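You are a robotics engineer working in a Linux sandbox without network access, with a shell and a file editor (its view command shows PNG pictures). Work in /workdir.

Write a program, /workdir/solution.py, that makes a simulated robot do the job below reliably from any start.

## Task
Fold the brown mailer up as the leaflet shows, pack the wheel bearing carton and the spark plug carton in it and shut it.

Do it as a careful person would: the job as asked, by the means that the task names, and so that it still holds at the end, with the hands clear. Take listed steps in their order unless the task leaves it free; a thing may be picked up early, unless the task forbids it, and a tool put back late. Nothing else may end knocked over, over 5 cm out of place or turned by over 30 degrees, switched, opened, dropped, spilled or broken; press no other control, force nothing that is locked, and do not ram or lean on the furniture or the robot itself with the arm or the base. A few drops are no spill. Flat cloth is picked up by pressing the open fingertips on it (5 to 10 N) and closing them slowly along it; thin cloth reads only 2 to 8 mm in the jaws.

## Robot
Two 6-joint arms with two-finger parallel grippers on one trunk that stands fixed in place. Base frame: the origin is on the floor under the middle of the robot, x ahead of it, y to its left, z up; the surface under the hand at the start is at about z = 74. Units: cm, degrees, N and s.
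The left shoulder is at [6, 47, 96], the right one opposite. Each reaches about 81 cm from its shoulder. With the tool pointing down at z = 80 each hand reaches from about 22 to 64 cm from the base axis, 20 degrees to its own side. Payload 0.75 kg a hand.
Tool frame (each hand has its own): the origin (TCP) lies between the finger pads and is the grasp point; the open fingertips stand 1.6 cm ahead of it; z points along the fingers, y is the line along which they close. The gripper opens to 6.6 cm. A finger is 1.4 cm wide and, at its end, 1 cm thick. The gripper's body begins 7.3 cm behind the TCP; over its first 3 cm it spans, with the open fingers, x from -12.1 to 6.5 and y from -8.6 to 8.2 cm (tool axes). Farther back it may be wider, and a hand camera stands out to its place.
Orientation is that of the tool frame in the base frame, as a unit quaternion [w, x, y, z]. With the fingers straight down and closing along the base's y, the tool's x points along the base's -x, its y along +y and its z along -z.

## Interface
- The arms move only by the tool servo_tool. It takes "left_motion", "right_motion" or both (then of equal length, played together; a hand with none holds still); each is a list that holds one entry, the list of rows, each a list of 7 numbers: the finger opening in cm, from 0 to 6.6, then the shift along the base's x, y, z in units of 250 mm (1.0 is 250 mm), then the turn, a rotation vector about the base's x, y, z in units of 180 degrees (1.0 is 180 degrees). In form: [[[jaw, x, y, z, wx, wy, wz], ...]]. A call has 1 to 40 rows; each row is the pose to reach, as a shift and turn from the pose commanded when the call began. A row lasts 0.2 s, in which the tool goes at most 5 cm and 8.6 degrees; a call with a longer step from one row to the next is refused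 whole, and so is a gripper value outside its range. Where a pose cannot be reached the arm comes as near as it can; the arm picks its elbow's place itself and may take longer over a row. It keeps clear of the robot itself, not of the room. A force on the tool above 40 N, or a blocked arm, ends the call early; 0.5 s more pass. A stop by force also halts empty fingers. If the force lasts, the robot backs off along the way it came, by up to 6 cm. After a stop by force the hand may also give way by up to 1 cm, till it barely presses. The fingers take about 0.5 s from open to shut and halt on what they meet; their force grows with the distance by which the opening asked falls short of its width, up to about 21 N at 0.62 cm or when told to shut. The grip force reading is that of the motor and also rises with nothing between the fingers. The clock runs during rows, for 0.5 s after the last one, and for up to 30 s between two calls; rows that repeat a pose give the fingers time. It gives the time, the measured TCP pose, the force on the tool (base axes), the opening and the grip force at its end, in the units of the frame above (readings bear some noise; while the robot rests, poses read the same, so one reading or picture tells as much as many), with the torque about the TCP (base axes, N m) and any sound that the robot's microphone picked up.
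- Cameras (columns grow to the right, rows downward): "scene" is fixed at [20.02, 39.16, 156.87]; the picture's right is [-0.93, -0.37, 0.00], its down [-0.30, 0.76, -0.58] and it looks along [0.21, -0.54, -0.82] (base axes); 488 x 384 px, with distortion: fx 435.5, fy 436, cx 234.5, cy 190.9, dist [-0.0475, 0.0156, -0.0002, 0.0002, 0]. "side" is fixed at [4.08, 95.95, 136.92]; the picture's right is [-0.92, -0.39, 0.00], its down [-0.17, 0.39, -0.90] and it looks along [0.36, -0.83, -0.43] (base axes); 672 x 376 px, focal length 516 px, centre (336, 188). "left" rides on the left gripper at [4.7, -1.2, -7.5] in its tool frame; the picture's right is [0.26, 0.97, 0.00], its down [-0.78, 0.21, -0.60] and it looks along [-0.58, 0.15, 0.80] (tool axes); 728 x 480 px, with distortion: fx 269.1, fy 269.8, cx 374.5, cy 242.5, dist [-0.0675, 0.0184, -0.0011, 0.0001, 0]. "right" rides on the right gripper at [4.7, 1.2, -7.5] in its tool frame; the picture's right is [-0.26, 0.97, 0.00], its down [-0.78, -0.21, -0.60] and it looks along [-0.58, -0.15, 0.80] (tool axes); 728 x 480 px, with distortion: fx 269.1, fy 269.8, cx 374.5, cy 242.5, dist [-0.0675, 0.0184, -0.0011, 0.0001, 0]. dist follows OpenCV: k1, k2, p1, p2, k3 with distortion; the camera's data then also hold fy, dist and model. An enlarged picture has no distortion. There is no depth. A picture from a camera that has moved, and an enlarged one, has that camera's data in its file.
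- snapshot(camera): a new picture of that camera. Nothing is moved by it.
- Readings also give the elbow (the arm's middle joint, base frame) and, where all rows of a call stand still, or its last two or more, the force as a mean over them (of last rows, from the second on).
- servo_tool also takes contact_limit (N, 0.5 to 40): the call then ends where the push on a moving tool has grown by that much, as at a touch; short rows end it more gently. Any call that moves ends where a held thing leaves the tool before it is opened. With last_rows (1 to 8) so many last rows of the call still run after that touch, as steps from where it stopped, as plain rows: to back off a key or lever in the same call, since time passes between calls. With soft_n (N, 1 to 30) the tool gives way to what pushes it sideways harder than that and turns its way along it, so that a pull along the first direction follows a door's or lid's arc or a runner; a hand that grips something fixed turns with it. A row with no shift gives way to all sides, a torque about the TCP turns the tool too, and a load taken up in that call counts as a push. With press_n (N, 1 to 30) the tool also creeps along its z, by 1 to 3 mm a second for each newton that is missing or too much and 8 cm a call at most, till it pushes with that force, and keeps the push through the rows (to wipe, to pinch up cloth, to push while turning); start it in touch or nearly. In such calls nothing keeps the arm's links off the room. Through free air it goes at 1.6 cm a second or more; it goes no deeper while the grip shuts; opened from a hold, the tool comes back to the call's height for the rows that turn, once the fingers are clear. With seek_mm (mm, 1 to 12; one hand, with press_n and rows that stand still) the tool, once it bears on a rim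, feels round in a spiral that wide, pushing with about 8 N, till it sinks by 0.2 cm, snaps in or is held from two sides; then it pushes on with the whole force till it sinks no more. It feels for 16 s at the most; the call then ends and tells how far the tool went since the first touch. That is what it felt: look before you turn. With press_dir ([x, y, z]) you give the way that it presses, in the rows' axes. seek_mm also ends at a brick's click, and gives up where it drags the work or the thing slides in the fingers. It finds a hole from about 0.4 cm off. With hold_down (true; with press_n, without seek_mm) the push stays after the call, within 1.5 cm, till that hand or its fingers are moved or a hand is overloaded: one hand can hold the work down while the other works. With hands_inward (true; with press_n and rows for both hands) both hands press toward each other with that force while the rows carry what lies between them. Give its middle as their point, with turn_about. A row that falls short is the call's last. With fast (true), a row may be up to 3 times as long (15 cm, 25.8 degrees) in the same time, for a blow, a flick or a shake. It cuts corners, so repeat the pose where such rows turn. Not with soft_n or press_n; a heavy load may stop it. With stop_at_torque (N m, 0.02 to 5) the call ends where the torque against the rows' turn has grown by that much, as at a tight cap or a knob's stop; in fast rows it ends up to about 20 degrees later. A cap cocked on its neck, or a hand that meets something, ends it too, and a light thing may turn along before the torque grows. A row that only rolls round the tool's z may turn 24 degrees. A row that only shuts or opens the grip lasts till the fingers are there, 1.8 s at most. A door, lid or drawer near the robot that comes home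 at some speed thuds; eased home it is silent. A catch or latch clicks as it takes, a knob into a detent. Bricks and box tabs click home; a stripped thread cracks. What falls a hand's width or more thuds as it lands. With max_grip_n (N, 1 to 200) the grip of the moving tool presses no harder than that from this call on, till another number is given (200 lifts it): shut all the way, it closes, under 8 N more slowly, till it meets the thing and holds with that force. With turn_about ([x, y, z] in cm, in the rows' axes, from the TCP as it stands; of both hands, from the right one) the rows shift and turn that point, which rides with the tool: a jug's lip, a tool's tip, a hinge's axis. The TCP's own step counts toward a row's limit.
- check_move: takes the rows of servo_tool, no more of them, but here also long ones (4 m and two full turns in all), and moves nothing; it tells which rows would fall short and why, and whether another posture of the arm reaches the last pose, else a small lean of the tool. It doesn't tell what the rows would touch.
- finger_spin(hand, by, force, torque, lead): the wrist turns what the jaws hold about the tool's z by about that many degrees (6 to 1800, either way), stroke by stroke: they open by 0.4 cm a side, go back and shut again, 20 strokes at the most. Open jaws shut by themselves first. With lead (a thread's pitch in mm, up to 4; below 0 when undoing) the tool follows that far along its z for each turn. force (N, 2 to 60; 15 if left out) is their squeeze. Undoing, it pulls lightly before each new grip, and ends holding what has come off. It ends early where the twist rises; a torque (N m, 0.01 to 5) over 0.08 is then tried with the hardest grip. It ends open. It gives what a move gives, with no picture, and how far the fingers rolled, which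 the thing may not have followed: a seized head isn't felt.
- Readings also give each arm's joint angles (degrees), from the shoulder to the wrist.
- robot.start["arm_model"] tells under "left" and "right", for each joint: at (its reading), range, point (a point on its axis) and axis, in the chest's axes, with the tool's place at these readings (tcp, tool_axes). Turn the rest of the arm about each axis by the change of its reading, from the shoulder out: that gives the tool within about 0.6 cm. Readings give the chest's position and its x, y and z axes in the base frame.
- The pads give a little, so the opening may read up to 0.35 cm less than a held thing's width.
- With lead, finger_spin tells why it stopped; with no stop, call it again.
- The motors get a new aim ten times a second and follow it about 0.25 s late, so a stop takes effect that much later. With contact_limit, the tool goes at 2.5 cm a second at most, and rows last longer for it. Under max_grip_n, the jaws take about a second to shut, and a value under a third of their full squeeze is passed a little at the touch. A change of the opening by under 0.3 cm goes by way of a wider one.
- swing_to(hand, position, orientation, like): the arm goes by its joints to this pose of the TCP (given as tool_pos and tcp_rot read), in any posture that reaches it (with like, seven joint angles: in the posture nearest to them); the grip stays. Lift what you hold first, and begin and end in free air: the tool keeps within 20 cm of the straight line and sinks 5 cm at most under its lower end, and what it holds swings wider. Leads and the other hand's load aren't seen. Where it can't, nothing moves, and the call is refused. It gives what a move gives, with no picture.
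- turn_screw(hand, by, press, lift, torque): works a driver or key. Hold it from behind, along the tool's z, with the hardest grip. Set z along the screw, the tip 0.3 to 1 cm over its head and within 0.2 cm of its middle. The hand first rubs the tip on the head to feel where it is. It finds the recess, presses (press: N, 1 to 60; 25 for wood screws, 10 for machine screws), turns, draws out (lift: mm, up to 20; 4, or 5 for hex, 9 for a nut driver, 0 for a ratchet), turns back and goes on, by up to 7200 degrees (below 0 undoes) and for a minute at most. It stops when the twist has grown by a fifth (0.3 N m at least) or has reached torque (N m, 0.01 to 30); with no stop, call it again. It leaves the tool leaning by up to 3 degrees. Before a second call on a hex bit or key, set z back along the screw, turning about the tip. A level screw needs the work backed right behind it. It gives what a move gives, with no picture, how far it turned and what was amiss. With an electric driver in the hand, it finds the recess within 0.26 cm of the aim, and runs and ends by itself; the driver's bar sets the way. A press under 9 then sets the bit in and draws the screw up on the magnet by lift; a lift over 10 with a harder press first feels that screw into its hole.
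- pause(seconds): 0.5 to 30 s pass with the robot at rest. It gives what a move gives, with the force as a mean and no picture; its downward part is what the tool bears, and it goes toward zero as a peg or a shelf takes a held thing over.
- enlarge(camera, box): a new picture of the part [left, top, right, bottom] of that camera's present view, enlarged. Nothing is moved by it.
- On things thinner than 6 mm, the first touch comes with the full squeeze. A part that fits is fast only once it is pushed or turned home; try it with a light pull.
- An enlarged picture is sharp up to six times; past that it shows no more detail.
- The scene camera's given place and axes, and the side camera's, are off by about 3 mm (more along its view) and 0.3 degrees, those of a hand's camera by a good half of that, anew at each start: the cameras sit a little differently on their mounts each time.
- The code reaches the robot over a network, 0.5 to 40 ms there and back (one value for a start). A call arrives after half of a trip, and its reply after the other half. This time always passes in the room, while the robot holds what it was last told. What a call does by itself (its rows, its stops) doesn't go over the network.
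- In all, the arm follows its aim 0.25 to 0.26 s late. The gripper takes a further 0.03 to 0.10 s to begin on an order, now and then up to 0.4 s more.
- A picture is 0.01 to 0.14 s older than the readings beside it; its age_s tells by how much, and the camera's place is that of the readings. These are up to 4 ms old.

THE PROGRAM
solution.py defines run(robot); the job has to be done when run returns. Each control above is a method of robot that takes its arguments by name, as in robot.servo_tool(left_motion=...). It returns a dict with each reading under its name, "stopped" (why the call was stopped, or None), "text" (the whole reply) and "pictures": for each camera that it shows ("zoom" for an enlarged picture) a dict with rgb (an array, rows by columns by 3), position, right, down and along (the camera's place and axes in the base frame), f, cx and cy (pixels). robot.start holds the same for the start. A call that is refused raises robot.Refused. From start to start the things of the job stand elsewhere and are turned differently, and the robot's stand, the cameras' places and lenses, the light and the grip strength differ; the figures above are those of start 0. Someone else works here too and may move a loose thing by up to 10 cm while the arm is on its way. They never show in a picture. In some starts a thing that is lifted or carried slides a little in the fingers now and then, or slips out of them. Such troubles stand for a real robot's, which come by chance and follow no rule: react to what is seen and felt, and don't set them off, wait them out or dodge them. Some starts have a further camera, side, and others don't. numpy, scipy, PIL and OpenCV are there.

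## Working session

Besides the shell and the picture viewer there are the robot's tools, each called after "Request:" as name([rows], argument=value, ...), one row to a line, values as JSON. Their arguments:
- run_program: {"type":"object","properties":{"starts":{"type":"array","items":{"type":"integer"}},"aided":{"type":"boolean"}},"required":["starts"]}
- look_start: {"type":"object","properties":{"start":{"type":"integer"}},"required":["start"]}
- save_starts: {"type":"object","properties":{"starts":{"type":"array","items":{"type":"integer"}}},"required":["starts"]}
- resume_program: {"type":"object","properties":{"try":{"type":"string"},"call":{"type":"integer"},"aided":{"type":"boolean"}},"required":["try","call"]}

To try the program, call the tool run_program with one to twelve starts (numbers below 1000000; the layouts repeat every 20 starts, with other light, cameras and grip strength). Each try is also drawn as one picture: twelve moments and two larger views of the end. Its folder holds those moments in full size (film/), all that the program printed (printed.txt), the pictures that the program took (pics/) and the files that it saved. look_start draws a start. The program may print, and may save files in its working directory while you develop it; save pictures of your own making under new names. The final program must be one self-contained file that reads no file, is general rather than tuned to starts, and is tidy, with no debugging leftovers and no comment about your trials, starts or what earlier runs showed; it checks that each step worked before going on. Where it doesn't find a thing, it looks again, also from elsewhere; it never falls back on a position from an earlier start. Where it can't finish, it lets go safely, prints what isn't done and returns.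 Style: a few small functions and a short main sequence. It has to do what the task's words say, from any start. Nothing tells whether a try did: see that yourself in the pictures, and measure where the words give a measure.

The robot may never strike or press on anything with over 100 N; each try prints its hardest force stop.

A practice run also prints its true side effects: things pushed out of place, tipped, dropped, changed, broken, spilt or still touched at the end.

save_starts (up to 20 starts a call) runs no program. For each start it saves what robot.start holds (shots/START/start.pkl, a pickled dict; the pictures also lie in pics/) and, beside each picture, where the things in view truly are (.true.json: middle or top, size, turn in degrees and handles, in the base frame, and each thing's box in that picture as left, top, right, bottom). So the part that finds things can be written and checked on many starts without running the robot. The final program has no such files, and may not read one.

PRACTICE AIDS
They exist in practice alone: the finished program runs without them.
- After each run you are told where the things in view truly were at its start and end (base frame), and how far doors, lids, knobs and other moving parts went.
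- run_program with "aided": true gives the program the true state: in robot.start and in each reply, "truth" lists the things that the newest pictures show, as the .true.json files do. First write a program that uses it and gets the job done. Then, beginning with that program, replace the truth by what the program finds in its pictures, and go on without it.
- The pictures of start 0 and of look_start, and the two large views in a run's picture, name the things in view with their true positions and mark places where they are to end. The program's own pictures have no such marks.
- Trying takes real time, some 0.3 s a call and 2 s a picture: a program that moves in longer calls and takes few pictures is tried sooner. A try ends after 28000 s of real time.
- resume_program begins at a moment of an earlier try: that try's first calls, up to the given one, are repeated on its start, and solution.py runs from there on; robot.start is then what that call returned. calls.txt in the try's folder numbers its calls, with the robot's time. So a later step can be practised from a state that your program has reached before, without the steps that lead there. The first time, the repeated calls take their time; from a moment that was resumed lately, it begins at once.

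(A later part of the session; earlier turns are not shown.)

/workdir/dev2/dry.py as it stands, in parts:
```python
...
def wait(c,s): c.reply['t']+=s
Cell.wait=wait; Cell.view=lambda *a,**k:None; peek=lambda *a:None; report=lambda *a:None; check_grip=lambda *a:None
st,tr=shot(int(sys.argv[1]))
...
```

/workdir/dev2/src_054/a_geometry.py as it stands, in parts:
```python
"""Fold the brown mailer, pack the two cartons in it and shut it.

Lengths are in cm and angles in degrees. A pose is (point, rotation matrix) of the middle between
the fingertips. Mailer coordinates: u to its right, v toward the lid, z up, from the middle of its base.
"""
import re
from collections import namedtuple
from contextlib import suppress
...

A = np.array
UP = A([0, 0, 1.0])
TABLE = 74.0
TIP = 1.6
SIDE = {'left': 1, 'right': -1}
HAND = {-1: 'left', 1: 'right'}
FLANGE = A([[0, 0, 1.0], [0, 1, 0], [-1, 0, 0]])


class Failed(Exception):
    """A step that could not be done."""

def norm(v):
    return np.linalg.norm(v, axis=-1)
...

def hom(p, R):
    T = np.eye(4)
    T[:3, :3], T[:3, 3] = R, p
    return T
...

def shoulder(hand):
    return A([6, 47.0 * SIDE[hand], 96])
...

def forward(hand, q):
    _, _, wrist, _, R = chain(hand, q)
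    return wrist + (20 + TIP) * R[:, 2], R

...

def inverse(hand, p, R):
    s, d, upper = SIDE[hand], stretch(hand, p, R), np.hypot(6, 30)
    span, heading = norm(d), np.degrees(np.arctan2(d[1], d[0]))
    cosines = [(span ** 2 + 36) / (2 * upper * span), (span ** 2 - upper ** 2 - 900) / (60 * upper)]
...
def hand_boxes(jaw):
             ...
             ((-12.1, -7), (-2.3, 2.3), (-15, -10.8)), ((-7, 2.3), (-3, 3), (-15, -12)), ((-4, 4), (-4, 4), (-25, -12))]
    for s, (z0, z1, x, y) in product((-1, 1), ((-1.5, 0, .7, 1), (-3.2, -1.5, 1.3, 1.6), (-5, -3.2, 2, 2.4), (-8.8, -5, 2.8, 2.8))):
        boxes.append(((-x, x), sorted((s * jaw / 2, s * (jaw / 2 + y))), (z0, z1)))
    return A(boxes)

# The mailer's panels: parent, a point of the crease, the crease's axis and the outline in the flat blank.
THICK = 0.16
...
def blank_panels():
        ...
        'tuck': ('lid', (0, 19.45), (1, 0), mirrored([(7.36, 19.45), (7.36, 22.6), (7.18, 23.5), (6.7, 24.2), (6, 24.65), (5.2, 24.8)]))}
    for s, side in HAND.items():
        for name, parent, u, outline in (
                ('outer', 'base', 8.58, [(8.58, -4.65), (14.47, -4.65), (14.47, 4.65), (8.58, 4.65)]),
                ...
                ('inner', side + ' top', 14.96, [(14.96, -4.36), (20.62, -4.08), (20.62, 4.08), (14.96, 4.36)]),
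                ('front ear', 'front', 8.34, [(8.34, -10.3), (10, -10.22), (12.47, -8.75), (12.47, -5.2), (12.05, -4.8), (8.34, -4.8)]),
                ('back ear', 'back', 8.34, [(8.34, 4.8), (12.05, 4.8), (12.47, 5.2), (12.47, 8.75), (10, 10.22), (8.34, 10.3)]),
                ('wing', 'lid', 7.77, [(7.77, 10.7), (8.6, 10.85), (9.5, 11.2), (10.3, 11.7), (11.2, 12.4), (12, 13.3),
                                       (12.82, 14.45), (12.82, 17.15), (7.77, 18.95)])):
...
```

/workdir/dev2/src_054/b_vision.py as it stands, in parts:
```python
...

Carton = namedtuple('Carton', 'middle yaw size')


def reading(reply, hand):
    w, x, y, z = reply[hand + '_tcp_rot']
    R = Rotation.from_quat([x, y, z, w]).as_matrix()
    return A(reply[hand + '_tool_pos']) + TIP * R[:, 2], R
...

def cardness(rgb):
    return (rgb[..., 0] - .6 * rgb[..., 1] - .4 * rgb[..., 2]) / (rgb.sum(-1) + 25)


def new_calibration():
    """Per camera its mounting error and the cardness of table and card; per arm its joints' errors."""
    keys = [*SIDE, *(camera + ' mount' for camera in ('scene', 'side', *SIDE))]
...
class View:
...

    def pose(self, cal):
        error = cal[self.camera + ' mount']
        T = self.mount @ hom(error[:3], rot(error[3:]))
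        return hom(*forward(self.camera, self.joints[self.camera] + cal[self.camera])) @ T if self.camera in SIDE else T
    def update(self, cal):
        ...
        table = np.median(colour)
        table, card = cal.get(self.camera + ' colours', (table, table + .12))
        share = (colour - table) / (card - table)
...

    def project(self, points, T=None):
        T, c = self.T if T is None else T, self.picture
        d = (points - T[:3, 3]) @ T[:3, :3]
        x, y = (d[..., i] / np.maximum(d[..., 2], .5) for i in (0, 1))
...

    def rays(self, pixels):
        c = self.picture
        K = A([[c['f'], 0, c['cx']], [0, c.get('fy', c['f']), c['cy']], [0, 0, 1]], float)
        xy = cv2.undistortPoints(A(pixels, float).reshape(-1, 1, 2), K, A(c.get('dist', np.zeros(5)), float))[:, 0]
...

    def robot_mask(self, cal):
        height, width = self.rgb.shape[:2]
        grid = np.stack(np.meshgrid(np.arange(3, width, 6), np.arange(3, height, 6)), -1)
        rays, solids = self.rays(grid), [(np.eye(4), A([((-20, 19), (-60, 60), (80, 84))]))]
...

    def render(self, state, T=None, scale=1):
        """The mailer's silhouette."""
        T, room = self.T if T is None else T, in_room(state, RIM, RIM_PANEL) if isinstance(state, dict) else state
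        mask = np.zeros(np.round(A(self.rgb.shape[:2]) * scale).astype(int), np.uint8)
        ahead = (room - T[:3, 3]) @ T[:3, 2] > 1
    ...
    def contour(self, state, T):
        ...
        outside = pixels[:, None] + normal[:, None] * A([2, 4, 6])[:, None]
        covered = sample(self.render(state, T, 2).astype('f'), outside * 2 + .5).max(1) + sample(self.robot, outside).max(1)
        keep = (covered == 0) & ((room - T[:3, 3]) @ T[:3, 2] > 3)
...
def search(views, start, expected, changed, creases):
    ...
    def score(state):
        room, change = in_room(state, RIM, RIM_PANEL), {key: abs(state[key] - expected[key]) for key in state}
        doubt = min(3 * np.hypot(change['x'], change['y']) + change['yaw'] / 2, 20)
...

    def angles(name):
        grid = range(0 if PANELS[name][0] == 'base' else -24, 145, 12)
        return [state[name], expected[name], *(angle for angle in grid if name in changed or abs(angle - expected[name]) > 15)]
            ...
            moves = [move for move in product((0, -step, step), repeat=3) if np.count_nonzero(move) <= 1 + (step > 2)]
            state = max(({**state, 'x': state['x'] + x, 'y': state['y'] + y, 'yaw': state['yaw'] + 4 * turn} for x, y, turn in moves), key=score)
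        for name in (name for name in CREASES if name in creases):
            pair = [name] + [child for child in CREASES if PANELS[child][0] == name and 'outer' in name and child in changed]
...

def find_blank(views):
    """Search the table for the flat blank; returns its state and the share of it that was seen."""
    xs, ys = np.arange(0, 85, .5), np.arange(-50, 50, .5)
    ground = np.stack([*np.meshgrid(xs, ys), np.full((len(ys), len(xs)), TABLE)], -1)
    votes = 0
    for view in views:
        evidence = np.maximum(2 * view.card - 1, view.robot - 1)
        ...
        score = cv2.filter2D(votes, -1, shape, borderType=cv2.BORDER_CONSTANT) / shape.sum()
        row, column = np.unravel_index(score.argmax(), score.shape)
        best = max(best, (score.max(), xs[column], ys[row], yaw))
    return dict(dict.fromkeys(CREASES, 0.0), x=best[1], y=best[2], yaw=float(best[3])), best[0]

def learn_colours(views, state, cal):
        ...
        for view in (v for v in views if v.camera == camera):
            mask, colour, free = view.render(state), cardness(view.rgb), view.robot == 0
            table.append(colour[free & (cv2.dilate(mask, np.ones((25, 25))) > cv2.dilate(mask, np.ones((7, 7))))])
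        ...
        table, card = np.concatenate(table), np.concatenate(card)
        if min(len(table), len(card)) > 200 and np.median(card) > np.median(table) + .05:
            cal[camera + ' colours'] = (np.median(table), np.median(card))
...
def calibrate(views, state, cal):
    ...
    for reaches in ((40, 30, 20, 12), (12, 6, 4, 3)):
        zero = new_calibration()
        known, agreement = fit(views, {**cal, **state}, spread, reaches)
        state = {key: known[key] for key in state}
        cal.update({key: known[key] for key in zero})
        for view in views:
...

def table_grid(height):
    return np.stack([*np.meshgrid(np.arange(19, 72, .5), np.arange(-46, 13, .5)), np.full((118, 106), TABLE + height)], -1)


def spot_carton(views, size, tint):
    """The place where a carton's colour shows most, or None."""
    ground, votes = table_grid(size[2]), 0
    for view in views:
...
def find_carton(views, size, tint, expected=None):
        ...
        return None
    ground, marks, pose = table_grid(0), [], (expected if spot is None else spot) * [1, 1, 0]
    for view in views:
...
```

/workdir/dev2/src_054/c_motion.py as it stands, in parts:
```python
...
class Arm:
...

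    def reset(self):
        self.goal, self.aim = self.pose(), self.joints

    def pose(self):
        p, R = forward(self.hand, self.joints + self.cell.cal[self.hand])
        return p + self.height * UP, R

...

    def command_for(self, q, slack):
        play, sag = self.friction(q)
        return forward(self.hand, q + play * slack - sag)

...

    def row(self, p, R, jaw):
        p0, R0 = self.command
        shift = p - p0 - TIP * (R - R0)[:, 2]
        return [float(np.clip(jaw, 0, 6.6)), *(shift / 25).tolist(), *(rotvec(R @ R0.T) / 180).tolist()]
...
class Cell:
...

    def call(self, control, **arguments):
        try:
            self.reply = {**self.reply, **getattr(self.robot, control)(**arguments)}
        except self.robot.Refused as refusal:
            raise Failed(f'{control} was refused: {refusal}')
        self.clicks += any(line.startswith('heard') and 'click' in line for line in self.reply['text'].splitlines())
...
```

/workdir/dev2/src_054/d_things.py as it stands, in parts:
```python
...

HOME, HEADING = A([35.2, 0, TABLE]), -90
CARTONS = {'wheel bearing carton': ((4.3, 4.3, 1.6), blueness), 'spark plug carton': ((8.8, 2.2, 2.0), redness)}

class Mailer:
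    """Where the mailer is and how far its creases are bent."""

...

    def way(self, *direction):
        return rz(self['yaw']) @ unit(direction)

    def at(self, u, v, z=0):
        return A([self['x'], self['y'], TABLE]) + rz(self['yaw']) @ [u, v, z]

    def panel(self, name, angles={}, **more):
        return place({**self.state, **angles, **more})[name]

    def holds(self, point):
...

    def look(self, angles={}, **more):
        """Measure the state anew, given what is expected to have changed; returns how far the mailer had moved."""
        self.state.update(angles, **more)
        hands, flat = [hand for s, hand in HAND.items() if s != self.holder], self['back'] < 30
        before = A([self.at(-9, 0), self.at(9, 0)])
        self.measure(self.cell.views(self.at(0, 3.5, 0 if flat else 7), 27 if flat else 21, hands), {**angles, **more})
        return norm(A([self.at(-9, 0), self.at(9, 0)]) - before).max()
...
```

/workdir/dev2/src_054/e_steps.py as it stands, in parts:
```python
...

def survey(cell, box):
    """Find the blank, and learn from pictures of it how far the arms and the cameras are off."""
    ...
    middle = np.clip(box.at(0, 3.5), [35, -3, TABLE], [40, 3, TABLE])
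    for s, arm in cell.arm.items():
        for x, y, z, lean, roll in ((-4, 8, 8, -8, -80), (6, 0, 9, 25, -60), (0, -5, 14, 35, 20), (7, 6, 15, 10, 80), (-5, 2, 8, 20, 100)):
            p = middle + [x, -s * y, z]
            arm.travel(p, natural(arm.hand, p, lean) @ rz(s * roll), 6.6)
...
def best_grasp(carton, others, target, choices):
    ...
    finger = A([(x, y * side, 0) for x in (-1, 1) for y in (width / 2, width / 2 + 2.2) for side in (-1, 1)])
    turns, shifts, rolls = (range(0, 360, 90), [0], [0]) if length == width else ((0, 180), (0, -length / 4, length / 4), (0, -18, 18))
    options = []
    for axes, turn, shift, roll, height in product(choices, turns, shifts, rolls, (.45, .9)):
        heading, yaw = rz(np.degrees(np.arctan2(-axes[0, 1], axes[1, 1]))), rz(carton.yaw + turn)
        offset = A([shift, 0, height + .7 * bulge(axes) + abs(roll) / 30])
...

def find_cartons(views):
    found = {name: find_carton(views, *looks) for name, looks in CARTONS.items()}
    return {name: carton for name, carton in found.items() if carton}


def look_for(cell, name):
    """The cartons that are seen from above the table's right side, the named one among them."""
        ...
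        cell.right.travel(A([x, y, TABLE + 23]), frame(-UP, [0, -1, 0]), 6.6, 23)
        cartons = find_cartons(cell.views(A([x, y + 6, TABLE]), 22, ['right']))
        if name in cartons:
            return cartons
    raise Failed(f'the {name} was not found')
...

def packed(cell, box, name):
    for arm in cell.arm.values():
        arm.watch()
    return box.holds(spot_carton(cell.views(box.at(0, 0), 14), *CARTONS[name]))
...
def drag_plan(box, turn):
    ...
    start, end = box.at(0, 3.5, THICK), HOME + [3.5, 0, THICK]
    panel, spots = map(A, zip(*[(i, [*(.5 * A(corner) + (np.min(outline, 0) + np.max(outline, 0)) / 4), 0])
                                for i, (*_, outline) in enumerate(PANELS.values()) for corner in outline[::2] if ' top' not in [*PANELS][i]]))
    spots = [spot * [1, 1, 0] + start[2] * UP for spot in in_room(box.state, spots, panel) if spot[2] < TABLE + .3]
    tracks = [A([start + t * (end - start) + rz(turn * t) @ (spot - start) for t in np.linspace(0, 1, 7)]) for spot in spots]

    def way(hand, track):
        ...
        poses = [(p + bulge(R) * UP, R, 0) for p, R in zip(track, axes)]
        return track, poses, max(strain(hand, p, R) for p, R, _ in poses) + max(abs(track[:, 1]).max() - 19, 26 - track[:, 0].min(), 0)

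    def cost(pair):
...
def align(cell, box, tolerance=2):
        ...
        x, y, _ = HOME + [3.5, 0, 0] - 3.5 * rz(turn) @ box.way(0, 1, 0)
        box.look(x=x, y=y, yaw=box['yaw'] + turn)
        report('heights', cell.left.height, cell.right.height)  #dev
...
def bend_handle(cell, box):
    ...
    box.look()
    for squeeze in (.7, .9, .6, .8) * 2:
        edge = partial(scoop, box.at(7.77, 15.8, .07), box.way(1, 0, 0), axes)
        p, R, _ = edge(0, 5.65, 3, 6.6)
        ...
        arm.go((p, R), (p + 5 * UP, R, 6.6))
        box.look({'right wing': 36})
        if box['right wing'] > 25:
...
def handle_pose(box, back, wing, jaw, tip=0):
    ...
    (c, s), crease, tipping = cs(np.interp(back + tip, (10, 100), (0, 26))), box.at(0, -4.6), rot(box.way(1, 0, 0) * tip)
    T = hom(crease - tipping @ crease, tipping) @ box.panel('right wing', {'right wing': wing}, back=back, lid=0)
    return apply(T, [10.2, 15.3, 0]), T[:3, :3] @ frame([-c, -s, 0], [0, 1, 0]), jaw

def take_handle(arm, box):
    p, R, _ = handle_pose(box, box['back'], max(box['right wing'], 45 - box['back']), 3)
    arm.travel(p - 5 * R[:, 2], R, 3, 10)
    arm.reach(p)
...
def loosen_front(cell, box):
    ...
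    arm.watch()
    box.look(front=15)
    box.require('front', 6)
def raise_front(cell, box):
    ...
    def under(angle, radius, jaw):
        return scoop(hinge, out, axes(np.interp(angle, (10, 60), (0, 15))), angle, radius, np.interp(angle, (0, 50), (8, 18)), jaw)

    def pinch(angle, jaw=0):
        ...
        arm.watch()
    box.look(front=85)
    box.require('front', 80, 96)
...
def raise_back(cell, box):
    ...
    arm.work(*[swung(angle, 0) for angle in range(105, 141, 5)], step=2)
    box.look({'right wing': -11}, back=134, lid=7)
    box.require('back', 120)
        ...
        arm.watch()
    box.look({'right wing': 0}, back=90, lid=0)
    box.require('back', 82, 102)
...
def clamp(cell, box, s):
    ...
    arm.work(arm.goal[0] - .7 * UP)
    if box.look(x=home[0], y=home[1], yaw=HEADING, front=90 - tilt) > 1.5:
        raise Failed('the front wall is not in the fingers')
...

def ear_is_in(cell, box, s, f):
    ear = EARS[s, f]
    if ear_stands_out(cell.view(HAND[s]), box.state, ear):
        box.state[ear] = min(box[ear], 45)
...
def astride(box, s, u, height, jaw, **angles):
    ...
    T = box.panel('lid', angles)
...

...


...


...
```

```bash
cd /workdir && python3 - <<'EOF'
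from ed import F
f=F('b_vision.py')
f.rep("(table, table + .12))","(table, table + .085))")
f.rep("np.median(table) + .05:","np.median(table) + .04:")
EOF
cat > dev2/ns.py <<'EOF'
exec(open('/workdir/dev2/vb.py').read().split("def one")[0])
DROP=os.environ.get('DROP','side')
def one(run):
    L,fs=load(run); out=[]; n=0; ags=[]; es=[]
    j=[i for i,r in enumerate(L) if r['kind']=='survey'][-1]; r=L[j]; cal=new_calibration()
    keep=lambda r:{**r,'views':[v for v in r['views'] if v[0]!=DROP]}
    vs=views_of(keep({**r,'views':r['views'][-18:]}),fs,cal); k=3+(DROP!='side')
    st,seen=find_blank(vs[:k]); st,ag=calibrate(vs,st,cal); off={k:st[k]-r['state'][k] for k in 'xy'}
    head='== %s seen %.2f ag %.2f doff %.2f %.2f dcal %s'%(run[2:3]+run[-2:],seen,ag,off['x'],off['y'],np.r_[cal['left']-r['cal']['left'],cal['right']-r['cal']['right']].round(1))
    if os.environ.get('ONLY'): return head
    for i,r in enumerate(L):
        if r['kind']!='look' or not r['true'] or i<j: continue
        exp=dict(r['expected']); exp={k:(exp[k]+off.get(k,0) if k in r['changed'] and len(r['changed'])<16 else st[k]) for k in exp}
        s,ag=measure(views_of(keep(r),fs,cal),exp,cal,r['changed']); n+=1; ags.append(ag)
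        if ag>.55: st=s
        b=bad(s,r); tr=r['true']; e=np.hypot(*[s[k]-r['found'][k]-off[k] for k in 'xy']); es.append(e)
        b=[k for k in b if abs(s[k]-exp[k])>5 or k in r['changed']]
        if b or e>.4 or ag<.75: out.append(' '.join(map(str,(' ',i,r['step'][:14],r['holder'],len(r['changed']),'ag%.2f e%.1f'%(ag,e),*('%s:%d>%d(%d)'%(short(k),exp[k],s[k],tr[k]) for k in b)))))
    return '\n'.join([head+' n=%d mean ag %.3f e %.2f'%(n,np.mean(ags),np.mean(es))]+out)
if __name__=='__main__':
    with mp.Pool(2) as p:
        for o in p.imap(one,[os.path.basename(d) for a in sys.argv[1:] for d in sorted(glob.glob('/workdir/runs/'+a+'*'))]): print(o,flush=True)
EOF
ONLY=1 python3 dev2/ns.py 054; nohup python3 dev2/ns.py 054 > /tmp/ns.txt 2>&1 &
```

```text
== 441 seen 0.92 ag 0.98 doff 0.00 -0.00 dcal [-0.  0. -0.  0.  0. -0. -0.  0. -0.  0. -0. -0.]
== 443 seen 0.96 ag 0.97 doff -0.02 0.01 dcal [-0. -0.  0.  0. -0.  0.  0. -0.  0.  0. -0. -0.]
== 444 seen 0.90 ag 0.97 doff 0.00 -0.01 dcal [ 0.  0. -0. -0.  0. -0. -0. -0.  0.  0. -0. -0.]
== 445 seen 0.94 ag 0.98 doff 0.03 -0.04 dcal [ 0.   0.  -0.1 -0.   0.  -0.  -0.  -0.   0.   0.  -0.  -0. ]
== 447 seen 0.93 ag 0.96 doff 0.01 0.03 dcal [-0.  -0.   0.   0.  -0.   0.   0.   0.  -0.1 -0.   0.  -0. ]
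== 448 seen 0.91 ag 0.99 doff 0.02 -0.02 dcal [ 0.   0.  -0.1 -0.   0.  -0.  -0.  -0.   0.   0.   0.   0. ]
== 449 seen 0.77 ag 0.96 doff 0.02 0.04 dcal [-0.1 -0.   0.   0.  -0.   0.   0.   0.1 -0.2 -0.   0.  -0. ]
== 451 seen 0.91 ag 0.97 doff 0.00 0.02 dcal [-0. -0.  0.  0. -0.  0.  0.  0. -0. -0.  0. -0.]
== 452 seen 0.94 ag 0.98 doff 0.00 0.00 dcal [-0. -0.  0.  0. -0. -0.  0.  0. -0. -0.  0.  0.]
== 453 seen 0.92 ag 0.97 doff -0.03 0.01 dcal [-0.  -0.1  0.1  0.  -0.   0.   0.  -0.   0.  -0.  -0.  -0. ]
== 455 seen 0.88 ag 0.98 doff -0.00 -0.00 dcal [ 0. -0. -0.  0.  0.  0. -0.  0.  0. -0. -0. -0.]
== 456 seen 0.94 ag 0.98 doff -0.00 0.03 dcal [-0.  -0.   0.1  0.  -0.   0.   0.   0.  -0.  -0.   0.  -0. ]
```

```bash
cd /workdir && for d in runs/0[45]*; do grep -v '^ *$' $d/printed.txt | grep -B4 -A4 -E "not in the fingers|is not in the mailer|keeps moving|has been moved" | grep -v "TEXT.*short by" | grep -E "gripped|not in the|TEXT|carton|keeps|moved" | cut -c1-130 | sed "s/^/$(basename $d | cut -c2,3,10-) /" ; done | grep -v "^5231" | head -70; grep -l "held thing left" runs/0[45]*/printed.txt | wc -l
```

```text
4617 fold_tuck [-1]: the front wall is not in the fingers
4617 fold_tuck [-1]: the front wall is not in the fingers
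4925   carton wheel [ 27.98 -27.09] err [-0.04  0.08] -2 z 74.8 
4925   carton spark [ 47.1  -27.19] err [-0.12 -0.12] 0 z 75.0 
4925   carton wheel [ 27.81 -27.04] err [-0.2   0.13] 0 z 74.8 
4925   # gripped wheel bearing carton 0.0
4925 pack ['wheel bearing carton']: the carton is not in the fingers
4925 ===== 12 pack['wheel bearing carton'] call 446 t793
4925   carton wheel [ 30.67 -33.28] err [-0.35 -0.01] -3 z 74.8 
4925   carton wheel [ 30.81 -33.36] err [-0.2  -0.09] -4 z 74.8 
5032   carton wheel [ 47.17 -28.38] err [-0.05  0.06] -1 z 74.8 
5032   carton spark [ 28.33 -21.67] err [0.01 0.08] 0 z 75.0 
5032   carton wheel [ 47.12 -28.28] err [-0.1   0.16] 1 z 74.8 
5032   # gripped wheel bearing carton 0.01
5032 set_aside ['wheel bearing carton']: the carton is not in the fingers
5032 ===== 1 set_aside['wheel bearing carton'] call 62 t90
5032   carton wheel [ 49.55 -20.95] err [-0.07 -0.  ] 0 z 74.8 
5032   carton spark [ 28.33 -21.67] err [0.01 0.08] 1 z 75.0 
5034   carton wheel [ 27.83 -26.88] err [-0.03  0.12] 0 z 74.8 
5034   carton spark [ 40.83 -24.05] err [-0.03  0.16] 1 z 75.0 
5034   carton spark [ 40.78 -24.07] err [-0.08  0.14] 0 z 75.0 
5034   # gripped spark plug carton 0.02
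5034 set_aside ['spark plug carton']: the carton is not in the fingers
5034 ===== 2 set_aside['spark plug carton'] call 81 t119
5034   carton wheel [ 27.78 -26.88] err [-0.08  0.12] 0 z 74.8 
5034   carton spark [ 32.05 -19.28] err [-0.01  0.12] 1 z 75.0 
5035   carton wheel [ 37.83 -27.17] err [0.07 0.15] -2 z 74.8 
5035   carton spark [ 25.43 -28.83] err [ 0.27 -0.02] 1 z 75.0 
5035   carton wheel [ 38.5  -27.55] err [-4.07  3.26] 2 z 74.8 
5035   # gripped wheel bearing carton 0.03
5035 set_aside ['wheel bearing carton']: the carton is not in the fingers
5035 ===== 1 set_aside['wheel bearing carton'] call 65 t96
5035   carton wheel [ 45.22 -32.5 ] err [0.15 0.11] 1 z 74.8 
5035   carton spark [ 25.43 -28.83] err [ 0.27 -0.02] 0 z 75.0 
5036   carton wheel [ 54.6  -26.78] err [0.   0.19] 2 z 74.8 
5036   carton spark [ 28.95 -26.67] err [0.05 0.31] -1 z 75.0 
5036   carton wheel [ 54.72 -26.78] err [0.12 0.19] -2 z 74.8 
5036   # gripped wheel bearing carton 0.0
5036 pack ['wheel bearing carton']: the carton is not in the fingers
5036 ===== 14 pack['wheel bearing carton'] call 578 t940
5036   carton wheel [ 53.17 -22.23] err [-0.13  0.14] 0 z 74.8 
5125 fold_ear [1, -1]: the front wall is not in the fingers
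5125 fold_ear [1, -1]: the front wall is not in the fingers
5125 fold_ear [1, -1]: the front wall is not in the fingers
5125 fold_ear [1, -1]: the front wall is not in the fingers
5125 Not done: fold_ear [1, -1], fold_ear [1, 1], fold_ear [-1, -1], fold_ear [-1, 1], raise_side [-1], roll_side [-1], raise_side [1],
5228   carton wheel [ 54.62 -26.9 ] err [0.01 0.22] -2 z 74.8 
5228   carton spark [ 30.38 -30.17] err [-0.03 -0.05] 0 z 75.0 
5228   carton spark [ 30.5  -30.17] err [ 0.09 -0.05] 0 z 75.0 
5228   # gripped spark plug carton 0.02
5228 set_aside ['spark plug carton']: the carton is not in the fingers
5228 ===== 2 set_aside['spark plug carton'] call 78 t113
5228   carton wheel [ 54.62 -26.88] err [0.01 0.23] -1 z 74.8 
5228   carton spark [ 39.05 -31.  ] err [0.04 0.12] 0 z 75.0 
5230   carton wheel [ 28.05 -26.95] err [ 0.16 -0.01] 0 z 74.8 
5230   carton spark [ 44.62 -29.67] err [0.03 0.08] 1 z 75.0 
5230   carton spark [ 44.62 -29.72] err [0.03 0.03] 1 z 75.0 
5230   # gripped spark plug carton 0.0
5230 set_aside ['spark plug carton']: the carton is not in the fingers
5230 ===== 2 set_aside['spark plug carton'] call 90 t118
5230   carton wheel [ 28.05 -27.  ] err [ 0.16 -0.06] 0 z 74.8 
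5230   carton spark [ 48.67 -20.88] err [0.18 0.06] -1 z 75.0 
5237   carton wheel [ 41.1  -21.67] err [-0.09  0.05] 1 z 74.8 
5237   carton spark [ 31.83 -21.12] err [-0.16  0.1 ] 1 z 75.0 
5237   carton wheel [ 41.22 -21.67] err [0.03 0.05] 0 z 74.8 
5237   # gripped wheel bearing carton 0.0
5237 set_aside ['wheel bearing carton']: the carton is not in the fingers
5237 ===== 1 set_aside['wheel bearing carton'] call 64 t91
5237   carton wheel [ 48.72 -22.4 ] err [-0.17  0.12] 2 z 74.8 
5237   carton spark [ 31.93 -21.17] err [-0.06  0.05] 1 z 75.0 
28
```

```bash
cd /workdir && cat /tmp/ns.txt; awk 'length>130{print FILENAME":"FNR": "length}' src/*.py | tr '\n' ' '; python3 -m pyflakes --version 2>&1 | head -1
```

```text
src/a_geometry.py:138: 132 src/a_geometry.py:154: 141 src/a_geometry.py:157: 137 src/a_geometry.py:163: 136 src/b_vision.py:196: 145 src/e_steps.py:15: 139 src/e_steps.py:40: 135 src/e_steps.py:167: 142 src/e_steps.py:174: 135 src/e_steps.py:274: 131 src/e_steps.py:522: 134 src/e_steps.py:576: 149 src/e_steps.py:590: 134 src/f_main.py:20: 138 
python3.13: No module named pyflakes
```

```bash
cd /workdir && python3 - <<'EOF'
from ed import F
f=F('a_geometry.py')
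f.between('"""Fold the brown','import re','''"""Fold the brown mailer, pack the two cartons in it and shut it.

Lengths are in cm and angles in degrees. A pose is (point, axes[, jaw opening]) of the middle between the fingertips.
Mailer coordinates: u to its right, v toward the lid, z up, from the middle of its base. A side s is -1 (left) or 1.
Card springs back, so each crease is bent past its final angle and held there for a while.
"""
''')
f.between("A = np.array","class Failed",'''A = np.array
UP = A([0, 0, 1.0])
TABLE = 74.0                       # height of the table's top
TIP = 1.6                          # from the TCP to the fingertips
THICK = 0.16                       # of the card
SIDE = {'left': 1, 'right': -1}    # sign of y on each arm's side
HAND = {-1: 'left', 1: 'right'}    # the hand, and the mailer's panels, of side s


''')
f.rep("def norm(v):","# Geometry\n\ndef norm(v):")
f.rep("def hom(p, R):\n",'def hom(p, R):\n    """Homogeneous transform."""\n')
f.rep("def shoulder(hand):","# The arms' build\n\nFLANGE = A([[0, 0, 1.0], [0, 1, 0], [-1, 0, 0]])\n\n\ndef shoulder(hand):")
f.rep("def forward(hand, q):\n",'def forward(hand, q):\n    """The pose at joint angles q."""\n')
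f.rep("def inverse(hand, p, R):\n",'def inverse(hand, p, R):\n    """The joint angles of a pose."""\n')
f.rep("""    for s, (z0, z1, x, y) in product((-1, 1), ((-1.5, 0, .7, 1), (-3.2, -1.5, 1.3, 1.6), (-5, -3.2, 2, 2.4), (-8.8, -5, 2.8, 2.8))):
""","""    finger = (-1.5, 0, .7, 1), (-3.2, -1.5, 1.3, 1.6), (-5, -3.2, 2, 2.4), (-8.8, -5, 2.8, 2.8)
    for s, (z0, z1, x, y) in product((-1, 1), finger):
""")
f.between("# The mailer's panels: parent","    for s, side in HAND.items():",'''# The mailer's build

def mirrored(*half):
    return [*half, *((-u, v) for u, v in half[::-1])]


def blank_panels():
    """For each panel: its parent, a point of its crease, the crease's axis and its outline in the flat blank."""
    panels = {
        'base': (None, (0, 0), (1, 0), mirrored((8.58, -4.6), (8.58, 4.6))),
        'front': ('base', (0, -4.6), (-1, 0),
                  mirrored((.01, -9.4), (.6, -9.6), (.95, -10), (1.08, -10.45), (8.34, -10.45), (8.34, -4.6))),
        'back': ('base', (0, 4.6), (1, 0), mirrored((8.34, 4.6), (8.34, 10.5))),
        'lid': ('back', (0, 10.5), (1, 0), mirrored((7.77, 10.5), (7.77, 19.45))),
        'tuck': ('lid', (0, 19.45), (1, 0),
                 mirrored((7.36, 19.45), (7.36, 22.6), (7.18, 23.5), (6.7, 24.2), (6, 24.65), (5.2, 24.8)))}
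''')
f.rep("""                ('front ear', 'front', 8.34, [(8.34, -10.3), (10, -10.22), (12.47, -8.75), (12.47, -5.2), (12.05, -4.8), (8.34, -4.8)]),
                ('back ear', 'back', 8.34, [(8.34, 4.8), (12.05, 4.8), (12.47, 5.2), (12.47, 8.75), (10, 10.22), (8.34, 10.3)]),
""","""                ('front ear', 'front', 8.34, [(u, -v) for u, v in ear[::-1]]),
                ('back ear', 'back', 8.34, ear),
""")
f.rep("    for s, side in HAND.items():\n","    ear = [(8.34, 4.8), (12.05, 4.8), (12.47, 5.2), (12.47, 8.75), (10, 10.22), (8.34, 10.3)]\n    for s, side in HAND.items():\n")

f=F('b_vision.py')
f.rep("def reading(reply, hand):\n",'def reading(reply, hand):\n    """A hand\'s pose as its motors read it."""\n')
f.rep("def cardness(rgb):\n",'def cardness(rgb):\n    """How brown a colour is."""\n')
f.rep('"""Per camera its mounting error and the cardness of table and card; per arm its joints\' errors."""','"""Per arm its joints\' errors, per camera its mounting error; the cameras\' colours are added later."""')
f.rep("    def pose(self, cal):\n",'    def pose(self, cal):\n        """The camera\'s transform under a calibration."""\n')
f.rep("    def project(self, points, T=None):\n",'    def project(self, points, T=None):\n        """The pixels of points in the room."""\n')
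f.rep("    def rays(self, pixels):\n",'    def rays(self, pixels):\n        """The pixels\' directions in the room."""\n')
f.rep("    def robot_mask(self, cal):\n",'    def robot_mask(self, cal):\n        """The pixels that the robot\'s stand, arms and hands may cover."""\n')
f.rep('''    def render(self, state, T=None, scale=1):
        """The mailer's silhouette."""
        T, room = self.T if T is None else T, in_room(state, RIM, RIM_PANEL) if isinstance(state, dict) else state
''','''    def render(self, room, T=None, scale=1):
        """The mailer's silhouette, given its outlines in the room."""
        T = self.T if T is None else T
''')
f.rep("self.render(state, T, 2)","self.render(outlines(state), T, 2)")
f.rep("view.render(state), cardness","view.render(outlines(state)), cardness")
f.rep("room, change = in_room(state, RIM, RIM_PANEL), ","room, change = outlines(state), ")
f.rep("""            state = max(({**state, 'x': state['x'] + x, 'y': state['y'] + y, 'yaw': state['yaw'] + 4 * turn} for x, y, turn in moves), key=score)
""","""            state = max((shifted(*move) for move in moves), key=score)
""")
f.rep("""    def angles(name):
""","""    def shifted(x, y, turn):
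        return {**state, 'x': state['x'] + x, 'y': state['y'] + y, 'yaw': state['yaw'] + 4 * turn}

    def angles(name):
""")
f.rep("        zero = new_calibration()\n","")
f.rep("{key: known[key] for key in zero}","{key: known[key] for key in new_calibration()}")
f.rep("def table_grid(height):\n    return np.stack([*np.meshgrid(np.arange(19, 72, .5), np.arange(-46, 13, .5)), np.full((118, 106), TABLE + height)], -1)\n\n\n","")
f.rep('''def find_blank(views):
    """Search the table for the flat blank; returns its state and the share of it that was seen."""
    xs, ys = np.arange(0, 85, .5), np.arange(-50, 50, .5)
    ground = np.stack([*np.meshgrid(xs, ys), np.full((len(ys), len(xs)), TABLE)], -1)
    votes = 0
''','''def table_grid(xs, ys, height=0):
    """Points over a part of the table, half a centimetre apart."""
    x, y = np.meshgrid(np.arange(*xs, .5), np.arange(*ys, .5))
    return np.stack([x, y, np.full(x.shape, TABLE + height)], -1)


def find_blank(views):
    """Search the table for the flat blank; returns its state and the share of it that was seen."""
    ground, votes = table_grid((0, 85), (-50, 50)), 0
''')
f.rep("""        row, column = np.unravel_index(score.argmax(), score.shape)
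        best = max(best, (score.max(), xs[column], ys[row], yaw))
""","""        best = max(best, (score.max(), *ground.reshape(-1, 3)[score.argmax(), :2], yaw))
""")
f.rep("table_grid(size[2]), 0","table_grid(*CARTON_AREA, size[2]), 0")
f.rep("ground, marks, pose = table_grid(0), []","ground, marks, pose = table_grid(*CARTON_AREA), []")
f.rep("Carton = namedtuple('Carton', 'middle yaw size')\n","Carton = namedtuple('Carton', 'middle yaw size')\nCARTON_AREA = (19, 72), (-46, 13)\n")
f=F('a_geometry.py')
f.s+='''

def outlines(state):
    return in_room(state, RIM, RIM_PANEL)
'''
f.rep("def outlines","def outlines")

f=F('c_motion.py')
f.rep("    def reset(self):\n",'    def reset(self):\n        """Plan on from where the arm is."""\n')
f.rep("    def pose(self):\n",'    def pose(self):\n        """Where the fingertips truly are."""\n')
f.rep("    def command_for(self, q, slack):\n",'    def command_for(self, q, slack):\n        """The pose to command for joint angles q; slack (-1 to 1) is the way each joint last moved."""\n')
f.rep("    def row(self, p, R, jaw):\n",'    def row(self, p, R, jaw):\n        """A commanded pose as a row of servo_tool."""\n')
f.rep("    def call(self, control, **arguments):\n",'    def call(self, control, **arguments):\n        """Use one of the robot\'s controls, keep its readings and count the clicks heard."""\n')
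f.rep("raise Failed(f'{control} was refused: {refusal}')","raise Failed(f'{control} was refused: {refusal}') from refusal")

f=F('d_things.py')
f.rep("HOME, HEADING = A([35.2, 0, TABLE]), -90\n","HOME, HEADING = A([35.2, 0, TABLE]), -90    # where both hands reach all of the flat blank\n")
f.rep('''    """Where the mailer is and how far its creases are bent."""''','''    """Where the mailer is, how far its creases are bent, and the side of the hand that holds it (0: none)."""''')
f.rep("    def way(self, *direction):\n",'    def way(self, *direction):\n        """A direction in mailer coordinates, in the room."""\n')
f.rep("    def at(self, u, v, z=0):\n",'    def at(self, u, v, z=0):\n        """A point in mailer coordinates, in the room."""\n')
f.rep('''    def panel(self, name, angles={}, **more):
        return place({**self.state, **angles, **more})[name]
''','''    def panel(self, name, **angles):
        """A panel's transform, with some creases at other angles."""
        return place({**self.state, **angles})[name]
''')
f.rep('''    def look(self, angles={}, **more):''','''    def look(self, **changes):''')
f.rep("        self.state.update(angles, **more)\n","        self.state.update(changes)\n")
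f.rep("hands), {**angles, **more})","hands), changes)")
f=F('e_steps.py')
import re
f.s=f.s.replace("box.panel('right wing', {'right wing': wing}, back=back, lid=0)","box.panel('right wing', back=back, lid=0, **{'right wing': wing})").replace("box.panel('lid', angles)","box.panel('lid', **angles)")
f.s=re.sub(r"box\.look\(\{","box.look(**{",f.s)
f.rep("def survey","def survey")
EOF
grep -n "box.look(\*\*\|box.look(dict" src/e_steps.py
```

```text
231:        box.look(**{'right wing': 36})
332:    box.look(**{'right wing': -11}, back=134, lid=7)
348:    box.look(**{'right wing': 0}, back=90, lid=0)
423:    box.look(**{EARS[s, f]: 90})
448:    box.look(**{f'{HAND[s]} outer': 46})
541:    box.look(**{**dict.fromkeys(names, 90), f'{HAND[s]} wing': box[f'{HAND[s]} wing']}, back=84)
582:    box.look(**{wing: 90})
```

```bash
cd /workdir && python3 - <<'EOF'
from ed import F
import re
f=F('d_things.py')
f.rep('''    def look(self, **changes):''','''    def look(self, changes=()):''')
f=F('e_steps.py')
f.s=f.s.replace("box.look(**{","box.look({")
for a,b in [("box.look({'right wing': -11}, back=134, lid=7)","box.look({'back': 134, 'lid': 7, 'right wing': -11})"),
 ("box.look({'right wing': 0}, back=90, lid=0)","box.look({'back': 90, 'lid': 0, 'right wing': 0})"),
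 ("box.look({**dict.fromkeys(names, 90), f'{HAND[s]} wing': box[f'{HAND[s]} wing']}, back=84)","box.look({outer: 90, top: 90, inner: 90, 'back': 84, wing: box[wing]})"),
 ("box.look(x=x, y=y, yaw=box['yaw'] + turn)","box.look({'x': x, 'y': y, 'yaw': box['yaw'] + turn})"),
 ("box.look(front=15)","box.look({'front': 15})"),("box.look(front=85)","box.look({'front': 85})"),
 ("box.look(x=home[0], y=home[1], yaw=HEADING, front=90 - tilt)","box.look({'x': home[0], 'y': home[1], 'yaw': HEADING, 'front': 90 - tilt})"),
 ("box.look(back=87)","box.look({'back': 87})"),("box.look(tuck=50)","box.look({'tuck': 50})"),
 ("box.look(lid=125 - box['back'], tuck=90)","box.look({'lid': 125 - box['back'], 'tuck': 90})"),
 ("box.look(lid=90, tuck=90)\n    box.require('lid', 82)\n","box.look({'lid': 90, 'tuck': 90})\n    box.require('lid', 82)\n    box.require('tuck', 65)\n"),
 ("    arm, names = cell.arm[s], [f'{HAND[s]} {name}' for name in ('outer', 'top', 'inner')]\n    clicks = box.clicks_before.setdefault(s, cell.clicks)\n    if cell.clicks == clicks or box[names[0]] < 80:",
  "    outer, top, inner, wing = (f'{HAND[s]} {name}' for name in ('outer', 'top', 'inner', 'wing'))\n    arm, clicks = cell.arm[s], box.clicks_before.setdefault(s, cell.clicks)\n    if cell.clicks == clicks or box[outer] < 80:"),
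 ("box.require(names[0], 80)","box.require(outer, 80)"),
 ("        latch(cell, box, s) or press_top(cell, box, s)\n","        if not latch(cell, box, s):\n            press_top(cell, box, s)\n"),
 ("def press_top(cell, box, s):\n",'def press_top(cell, box, s):\n    """Press on the top of a side wall until its tab clicks home."""\n'),
 ("        if cell.clicks > clicks:\n            return True\n","        if cell.clicks > clicks:\n            return\n"),
 ("""    for s, arm in cell.arm.items():
        for x, y, z, lean, roll in ((-4, 8, 8, -8, -80), (6, 0, 9, 25, -60), (0, -5, 14, 35, 20), (7, 6, 15, 10, 80), (-5, 2, 8, 20, 100)):
""","""    stations = (-4, 8, 8, -8, -80), (6, 0, 9, 25, -60), (0, -5, 14, 35, 20), (7, 6, 15, 10, 80), (-5, 2, 8, 20, 100)
    for s, arm in cell.arm.items():
        for x, y, z, lean, roll in stations:
"""),
 ("""    turns, shifts, rolls = (range(0, 360, 90), [0], [0]) if length == width else ((0, 180), (0, -length / 4, length / 4), (0, -18, 18))
    options = []
    for axes, turn, shift, roll, height in product(choices, turns, shifts, rolls, (.45, .9)):
""","""    ways = (range(0, 360, 90), [0], [0]) if length == width else ((0, 180), (0, -length / 4, length / 4), (0, -18, 18))
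    options = []
    for axes, turn, shift, roll, height in product(choices, *ways, (.45, .9)):
"""),
 ("def find_cartons(views):\n    found = {name: find_carton(views, *looks) for name, looks in CARTONS.items()}\n    return {name: carton for name, carton in found.items() if carton}\n\n\n",""),
 ("        cartons = find_cartons(cell.views(A([x, y + 6, TABLE]), 22, ['right']))\n        if name in cartons:\n",
  "        views = cell.views(A([x, y + 6, TABLE]), 22, ['right'])\n        cartons = {key: carton for key, looks in CARTONS.items() if (carton := find_carton(views, *looks))}\n        if name in cartons:\n"),
 ("    set_down(arm, p, 2)\n    arm.go(p + 7 * UP)\n","    set_down(arm, p, 2)\n    arm.go(p + 7 * UP)\n    if gap(p, look_for(cell, name)[name]) > 2:\n        raise Failed(f'the {name} does not lie where it was put')\n"),
 ("def packed(cell, box, name):\n",'def packed(cell, box, name):\n    """Whether a carton is seen inside the mailer."""\n'),
 ("""    panel, spots = map(A, zip(*[(i, [*(.5 * A(corner) + (np.min(outline, 0) + np.max(outline, 0)) / 4), 0])
                                for i, (*_, outline) in enumerate(PANELS.values()) for corner in outline[::2] if ' top' not in [*PANELS][i]]))
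""","""    panel, spots = map(A, zip(*[(i, [*(.5 * A(corner) + (np.min(outline, 0) + np.max(outline, 0)) / 4), 0])
                                for i, (name, (*_, outline)) in enumerate(PANELS.items()) if 'top' not in name
                                for corner in outline[::2]]))
"""),
 ("        return track, poses, max(strain(hand, p, R) for p, R, _ in poses) + max(abs(track[:, 1]).max() - 19, 26 - track[:, 0].min(), 0)\n",
  "        astray = max(abs(track[:, 1]).max() - 19, 26 - track[:, 0].min(), 0)\n        return track, poses, max(strain(hand, p, R) for p, R, _ in poses) + astray\n"),
 ("""    for squeeze in (.7, .9, .6, .8) * 2:
        edge = partial(scoop, box.at(7.77, 15.8, .07),""","""    for squeeze, z in zip((.7, .9, .6, .8) * 2, (.07, .07, -.05, -.05, .17, .07, -.15, .07)):
        edge = partial(scoop, box.at(7.77, 15.8, z),"""),
 ("def take_handle(arm, box):\n",'def take_handle(arm, box):\n    """Pinch the right wing."""\n'),
 ("""        return scoop(hinge, out, axes(np.interp(angle, (10, 60), (0, 15))), angle, radius, np.interp(angle, (0, 50), (8, 18)), jaw)
""","""        lean, tilt = np.interp(angle, (10, 60), (0, 15)), np.interp(angle, (0, 50), (8, 18))
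        return scoop(hinge, out, axes(lean), angle, radius, tilt, jaw)
"""),
 ("def ear_is_in(cell, box, s, f):\n",'def ear_is_in(cell, box, s, f):\n    """Whether an ear stands square, seen from the waiting hand."""\n'),
 ("""    way = [(11.6, -.5, 2), (11, 1.2, 4), (9.8, 2.4, 5.5), (8.3, 3, 6), (6.5, 3.1, 5), (5, 3, 3.8), (2.6, 2.9, 3.2), (2.2, 2.3, 2.4), (2.2, 2.3, 2.4)]
""","""    way = [(11.6, -.5, 2), (11, 1.2, 4), (9.8, 2.4, 5.5), (8.3, 3, 6), (6.5, 3.1, 5), (5, 3, 3.8), (2.6, 2.9, 3.2),
           (2.2, 2.3, 2.4), (2.2, 2.3, 2.4)]
"""),
 ("""    return apply(T, [0, 22.45, 0]) - T[:3, 2] * (THICK / 2 + .6 * abs(T[:3, 2] @ R[:, 0])) + lean @ box.way(0, 1, 0) * jaw / 2, R, jaw
""","""    pad = apply(T, [0, 22.45, 0]) - T[:3, 2] * (THICK / 2 + .6 * abs(T[:3, 2] @ R[:, 0]))
    return pad + lean @ box.way(0, 1, 0) * jaw / 2, R, jaw
"""),
 ]: f.rep(a,b)
f=F('f_main.py')
f.between("def let_go","STEPS =",'''def put_back(arm):
    """Return a held carton to where it was picked up."""
    _, p, R = arm.load
    arm.travel(A([31, -28, TABLE + 8]), arm.goal[1], 0, 9)
    arm.travel(p + 3 * UP, R, 0, 5)
    set_down(arm, p, 2)


def stand_clear(arm, height):
    """Open the fingers, rise to a height above the table and go to the side."""
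    if norm(arm.goal[0] - arm.aside) > .1:
        arm.withdraw(6, min(arm.opening + 2.5, 6.6))
        arm.go(np.maximum(arm.goal[0], [-np.inf, -np.inf, TABLE + height]), max_grip_n=200)
    arm.watch()


def let_go(cell, box):
    """Free both hands and look at what there is."""
    for arm in cell.arm.values():
        if arm.load and arm.opening > 1.5:
            with suppress(Failed):
                put_back(arm)
        for _ in range(3):
            with suppress(Failed):
                stand_clear(arm, 22 if box.state.get('back', 0) > 30 else 10)
                break
    box.holder, cell.right.load = 0, None
    if box.state:
        with suppress(Failed):
            box.look_around()


def describe(step, *arguments):
    return ' '.join([step.__name__.replace('_', ' '), *map(str, arguments)])


''')
f.rep("print(f'{step.__name__} {arguments}: {trouble}')","print(f'{describe(step, *arguments)}: {trouble}')")
f.rep("', '.join(f'{step.__name__} {arguments}' for step, *arguments in STEPS[number:])","', '.join(describe(*rest) for rest in STEPS[number:])")
f=F('/workdir/dev2/dry.py')
f.rep("Cell.wait=wait;","Cell.wait=wait;")
EOF
./mk.sh; python3 dev2/dry.py 3 | grep -v '!!' | cut -c1-200 | tail -8; awk 'length>130{print FILENAME":"FNR": "length}' src/*.py; cat /tmp/ns.txt; ps aux | grep ns.py | head -3
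```

```text
===== 15 pack['spark plug carton'] call 0 t714
   to [39.2  3.4 76.1] [-0.01  0.15 -0.99] [39.2   3.4  76.61]
===== 16 fold_tuck[-1] call 0 t745
===== 17 fold_wing[-1] call 0 t789
===== 18 fold_wing[1] call 0 t824
===== 19 shut[] call 0 t886
The mailer is packed and shut.
looks 49 t 970.4000000000008
src/b_vision.py:125: 134
src/e_steps.py:528: 134
== 441 seen 0.92 ag 0.98 doff 0.00 -0.00 dcal [-0.  0. -0.  0.  0. -0. -0.  0. -0.  0. -0. -0.] n=70 mean ag 0.917 e 0.03
  69 roll_side[-1] 1 5 ag0.89 e0.1 front:86>97(86)
== 443 seen 0.96 ag 0.97 doff -0.02 0.01 dcal [-0. -0.  0.  0. -0.  0.  0. -0.  0.  0. -0. -0.] n=53 mean ag 0.926 e 0.02
  29 raise_back[] 0 3 ag0.93 e0.0 Rout:0>11(0)
```

```bash
cd /workdir && cat > dev2/noside.py <<'EOF'
_init = Cell.__init__
def init(self, robot):
    _init(self, robot); self.fixed.pop('side', None)
Cell.__init__ = init
EOF
python3 - <<'EOF'
from ed import F
f=F('b_vision.py')
f.rep("""        covered = sample(self.render(outlines(state), T, 2).astype('f'), outside * 2 + .5).max(1) + sample(self.robot, outside).max(1)
""","""        silhouette = self.render(outlines(state), T, 2).astype('f')
        covered = sample(silhouette, outside * 2 + .5).max(1) + sample(self.robot, outside).max(1)
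""")
f=F('e_steps.py')
f.rep("""    return way + [(4.25, 4, 0, 4.5), (4.75, 3.4, 0, 4), (5.25, 3, 0, 3.5), (5.75, 2.6, 0, 3), (6.25, 2.4, 0, 2.5), (7.2, 2.4, 0, 1.5)]
""","""    return way + [(4.25, 4, 0, 4.5), (4.75, 3.4, 0, 4), (5.25, 3, 0, 3.5), (5.75, 2.6, 0, 3), (6.25, 2.4, 0, 2.5),
                  (7.2, 2.4, 0, 1.5)]
""")
EOF
./mk.sh; for n in 0 6 11 15; do python3 dev2/dry.py $n 4 | cut -c1-160 | grep -v '^=\|  to'; done
cat > /tmp/smoke.py <<'EOF'
exec(open('/workdir/logs.py').read())
L,fs=load('054_start49'); r=[r for r in L if r['kind']=='survey'][-1]; cal=new_calibration(); vs=views_of({**r,'views':r['views'][-18:]},fs,cal)
st,seen=find_blank(vs[:4]); print(st['x'],st['y'],st['yaw'],seen); print(calibrate(vs,st,cal)[1])
r=[r for r in L if r['kind']=='cartons'][0]; print(find_carton(views_of(r,fs),(4.3,4.3,1.6),blueness),r['found'])
r=[r for r in L if r['kind']=='look'][30]; print(measure(views_of(r,fs),r['expected'],r['cal'],r['changed'])[1])
EOF
python3 /tmp/smoke.py; X="aided noside" ./mk.sh
```

```text
The mailer is packed and shut.
looks 3 t 101.29999999999997
The mailer is packed and shut.
looks 3 t 102.69999999999999
The mailer is packed and shut.
looks 5 t 108.99999999999997
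   !! pick:898<pick:52 rplat 0.2@4/4
   !! pick:900<pick:52 rplat 0.2@1/2
   !! pick:901<pick:52 rplat 0.8@1/5
The mailer is packed and shut.
looks 3 t 101.89999999999996
32.0 5.0 -63.0 0.8463993
0.9679762297788049
Carton(middle=array([ 54.88, -20.72,  74.  ]), yaw=np.float64(42.40476190476192), size=(4.3, 4.3, 1.6)) (array([ 54.88, -20.72,  74.  ]), np.float64(42.40476190476192), (4.3, 4.3, 1.6))
0.9422442244224423
```

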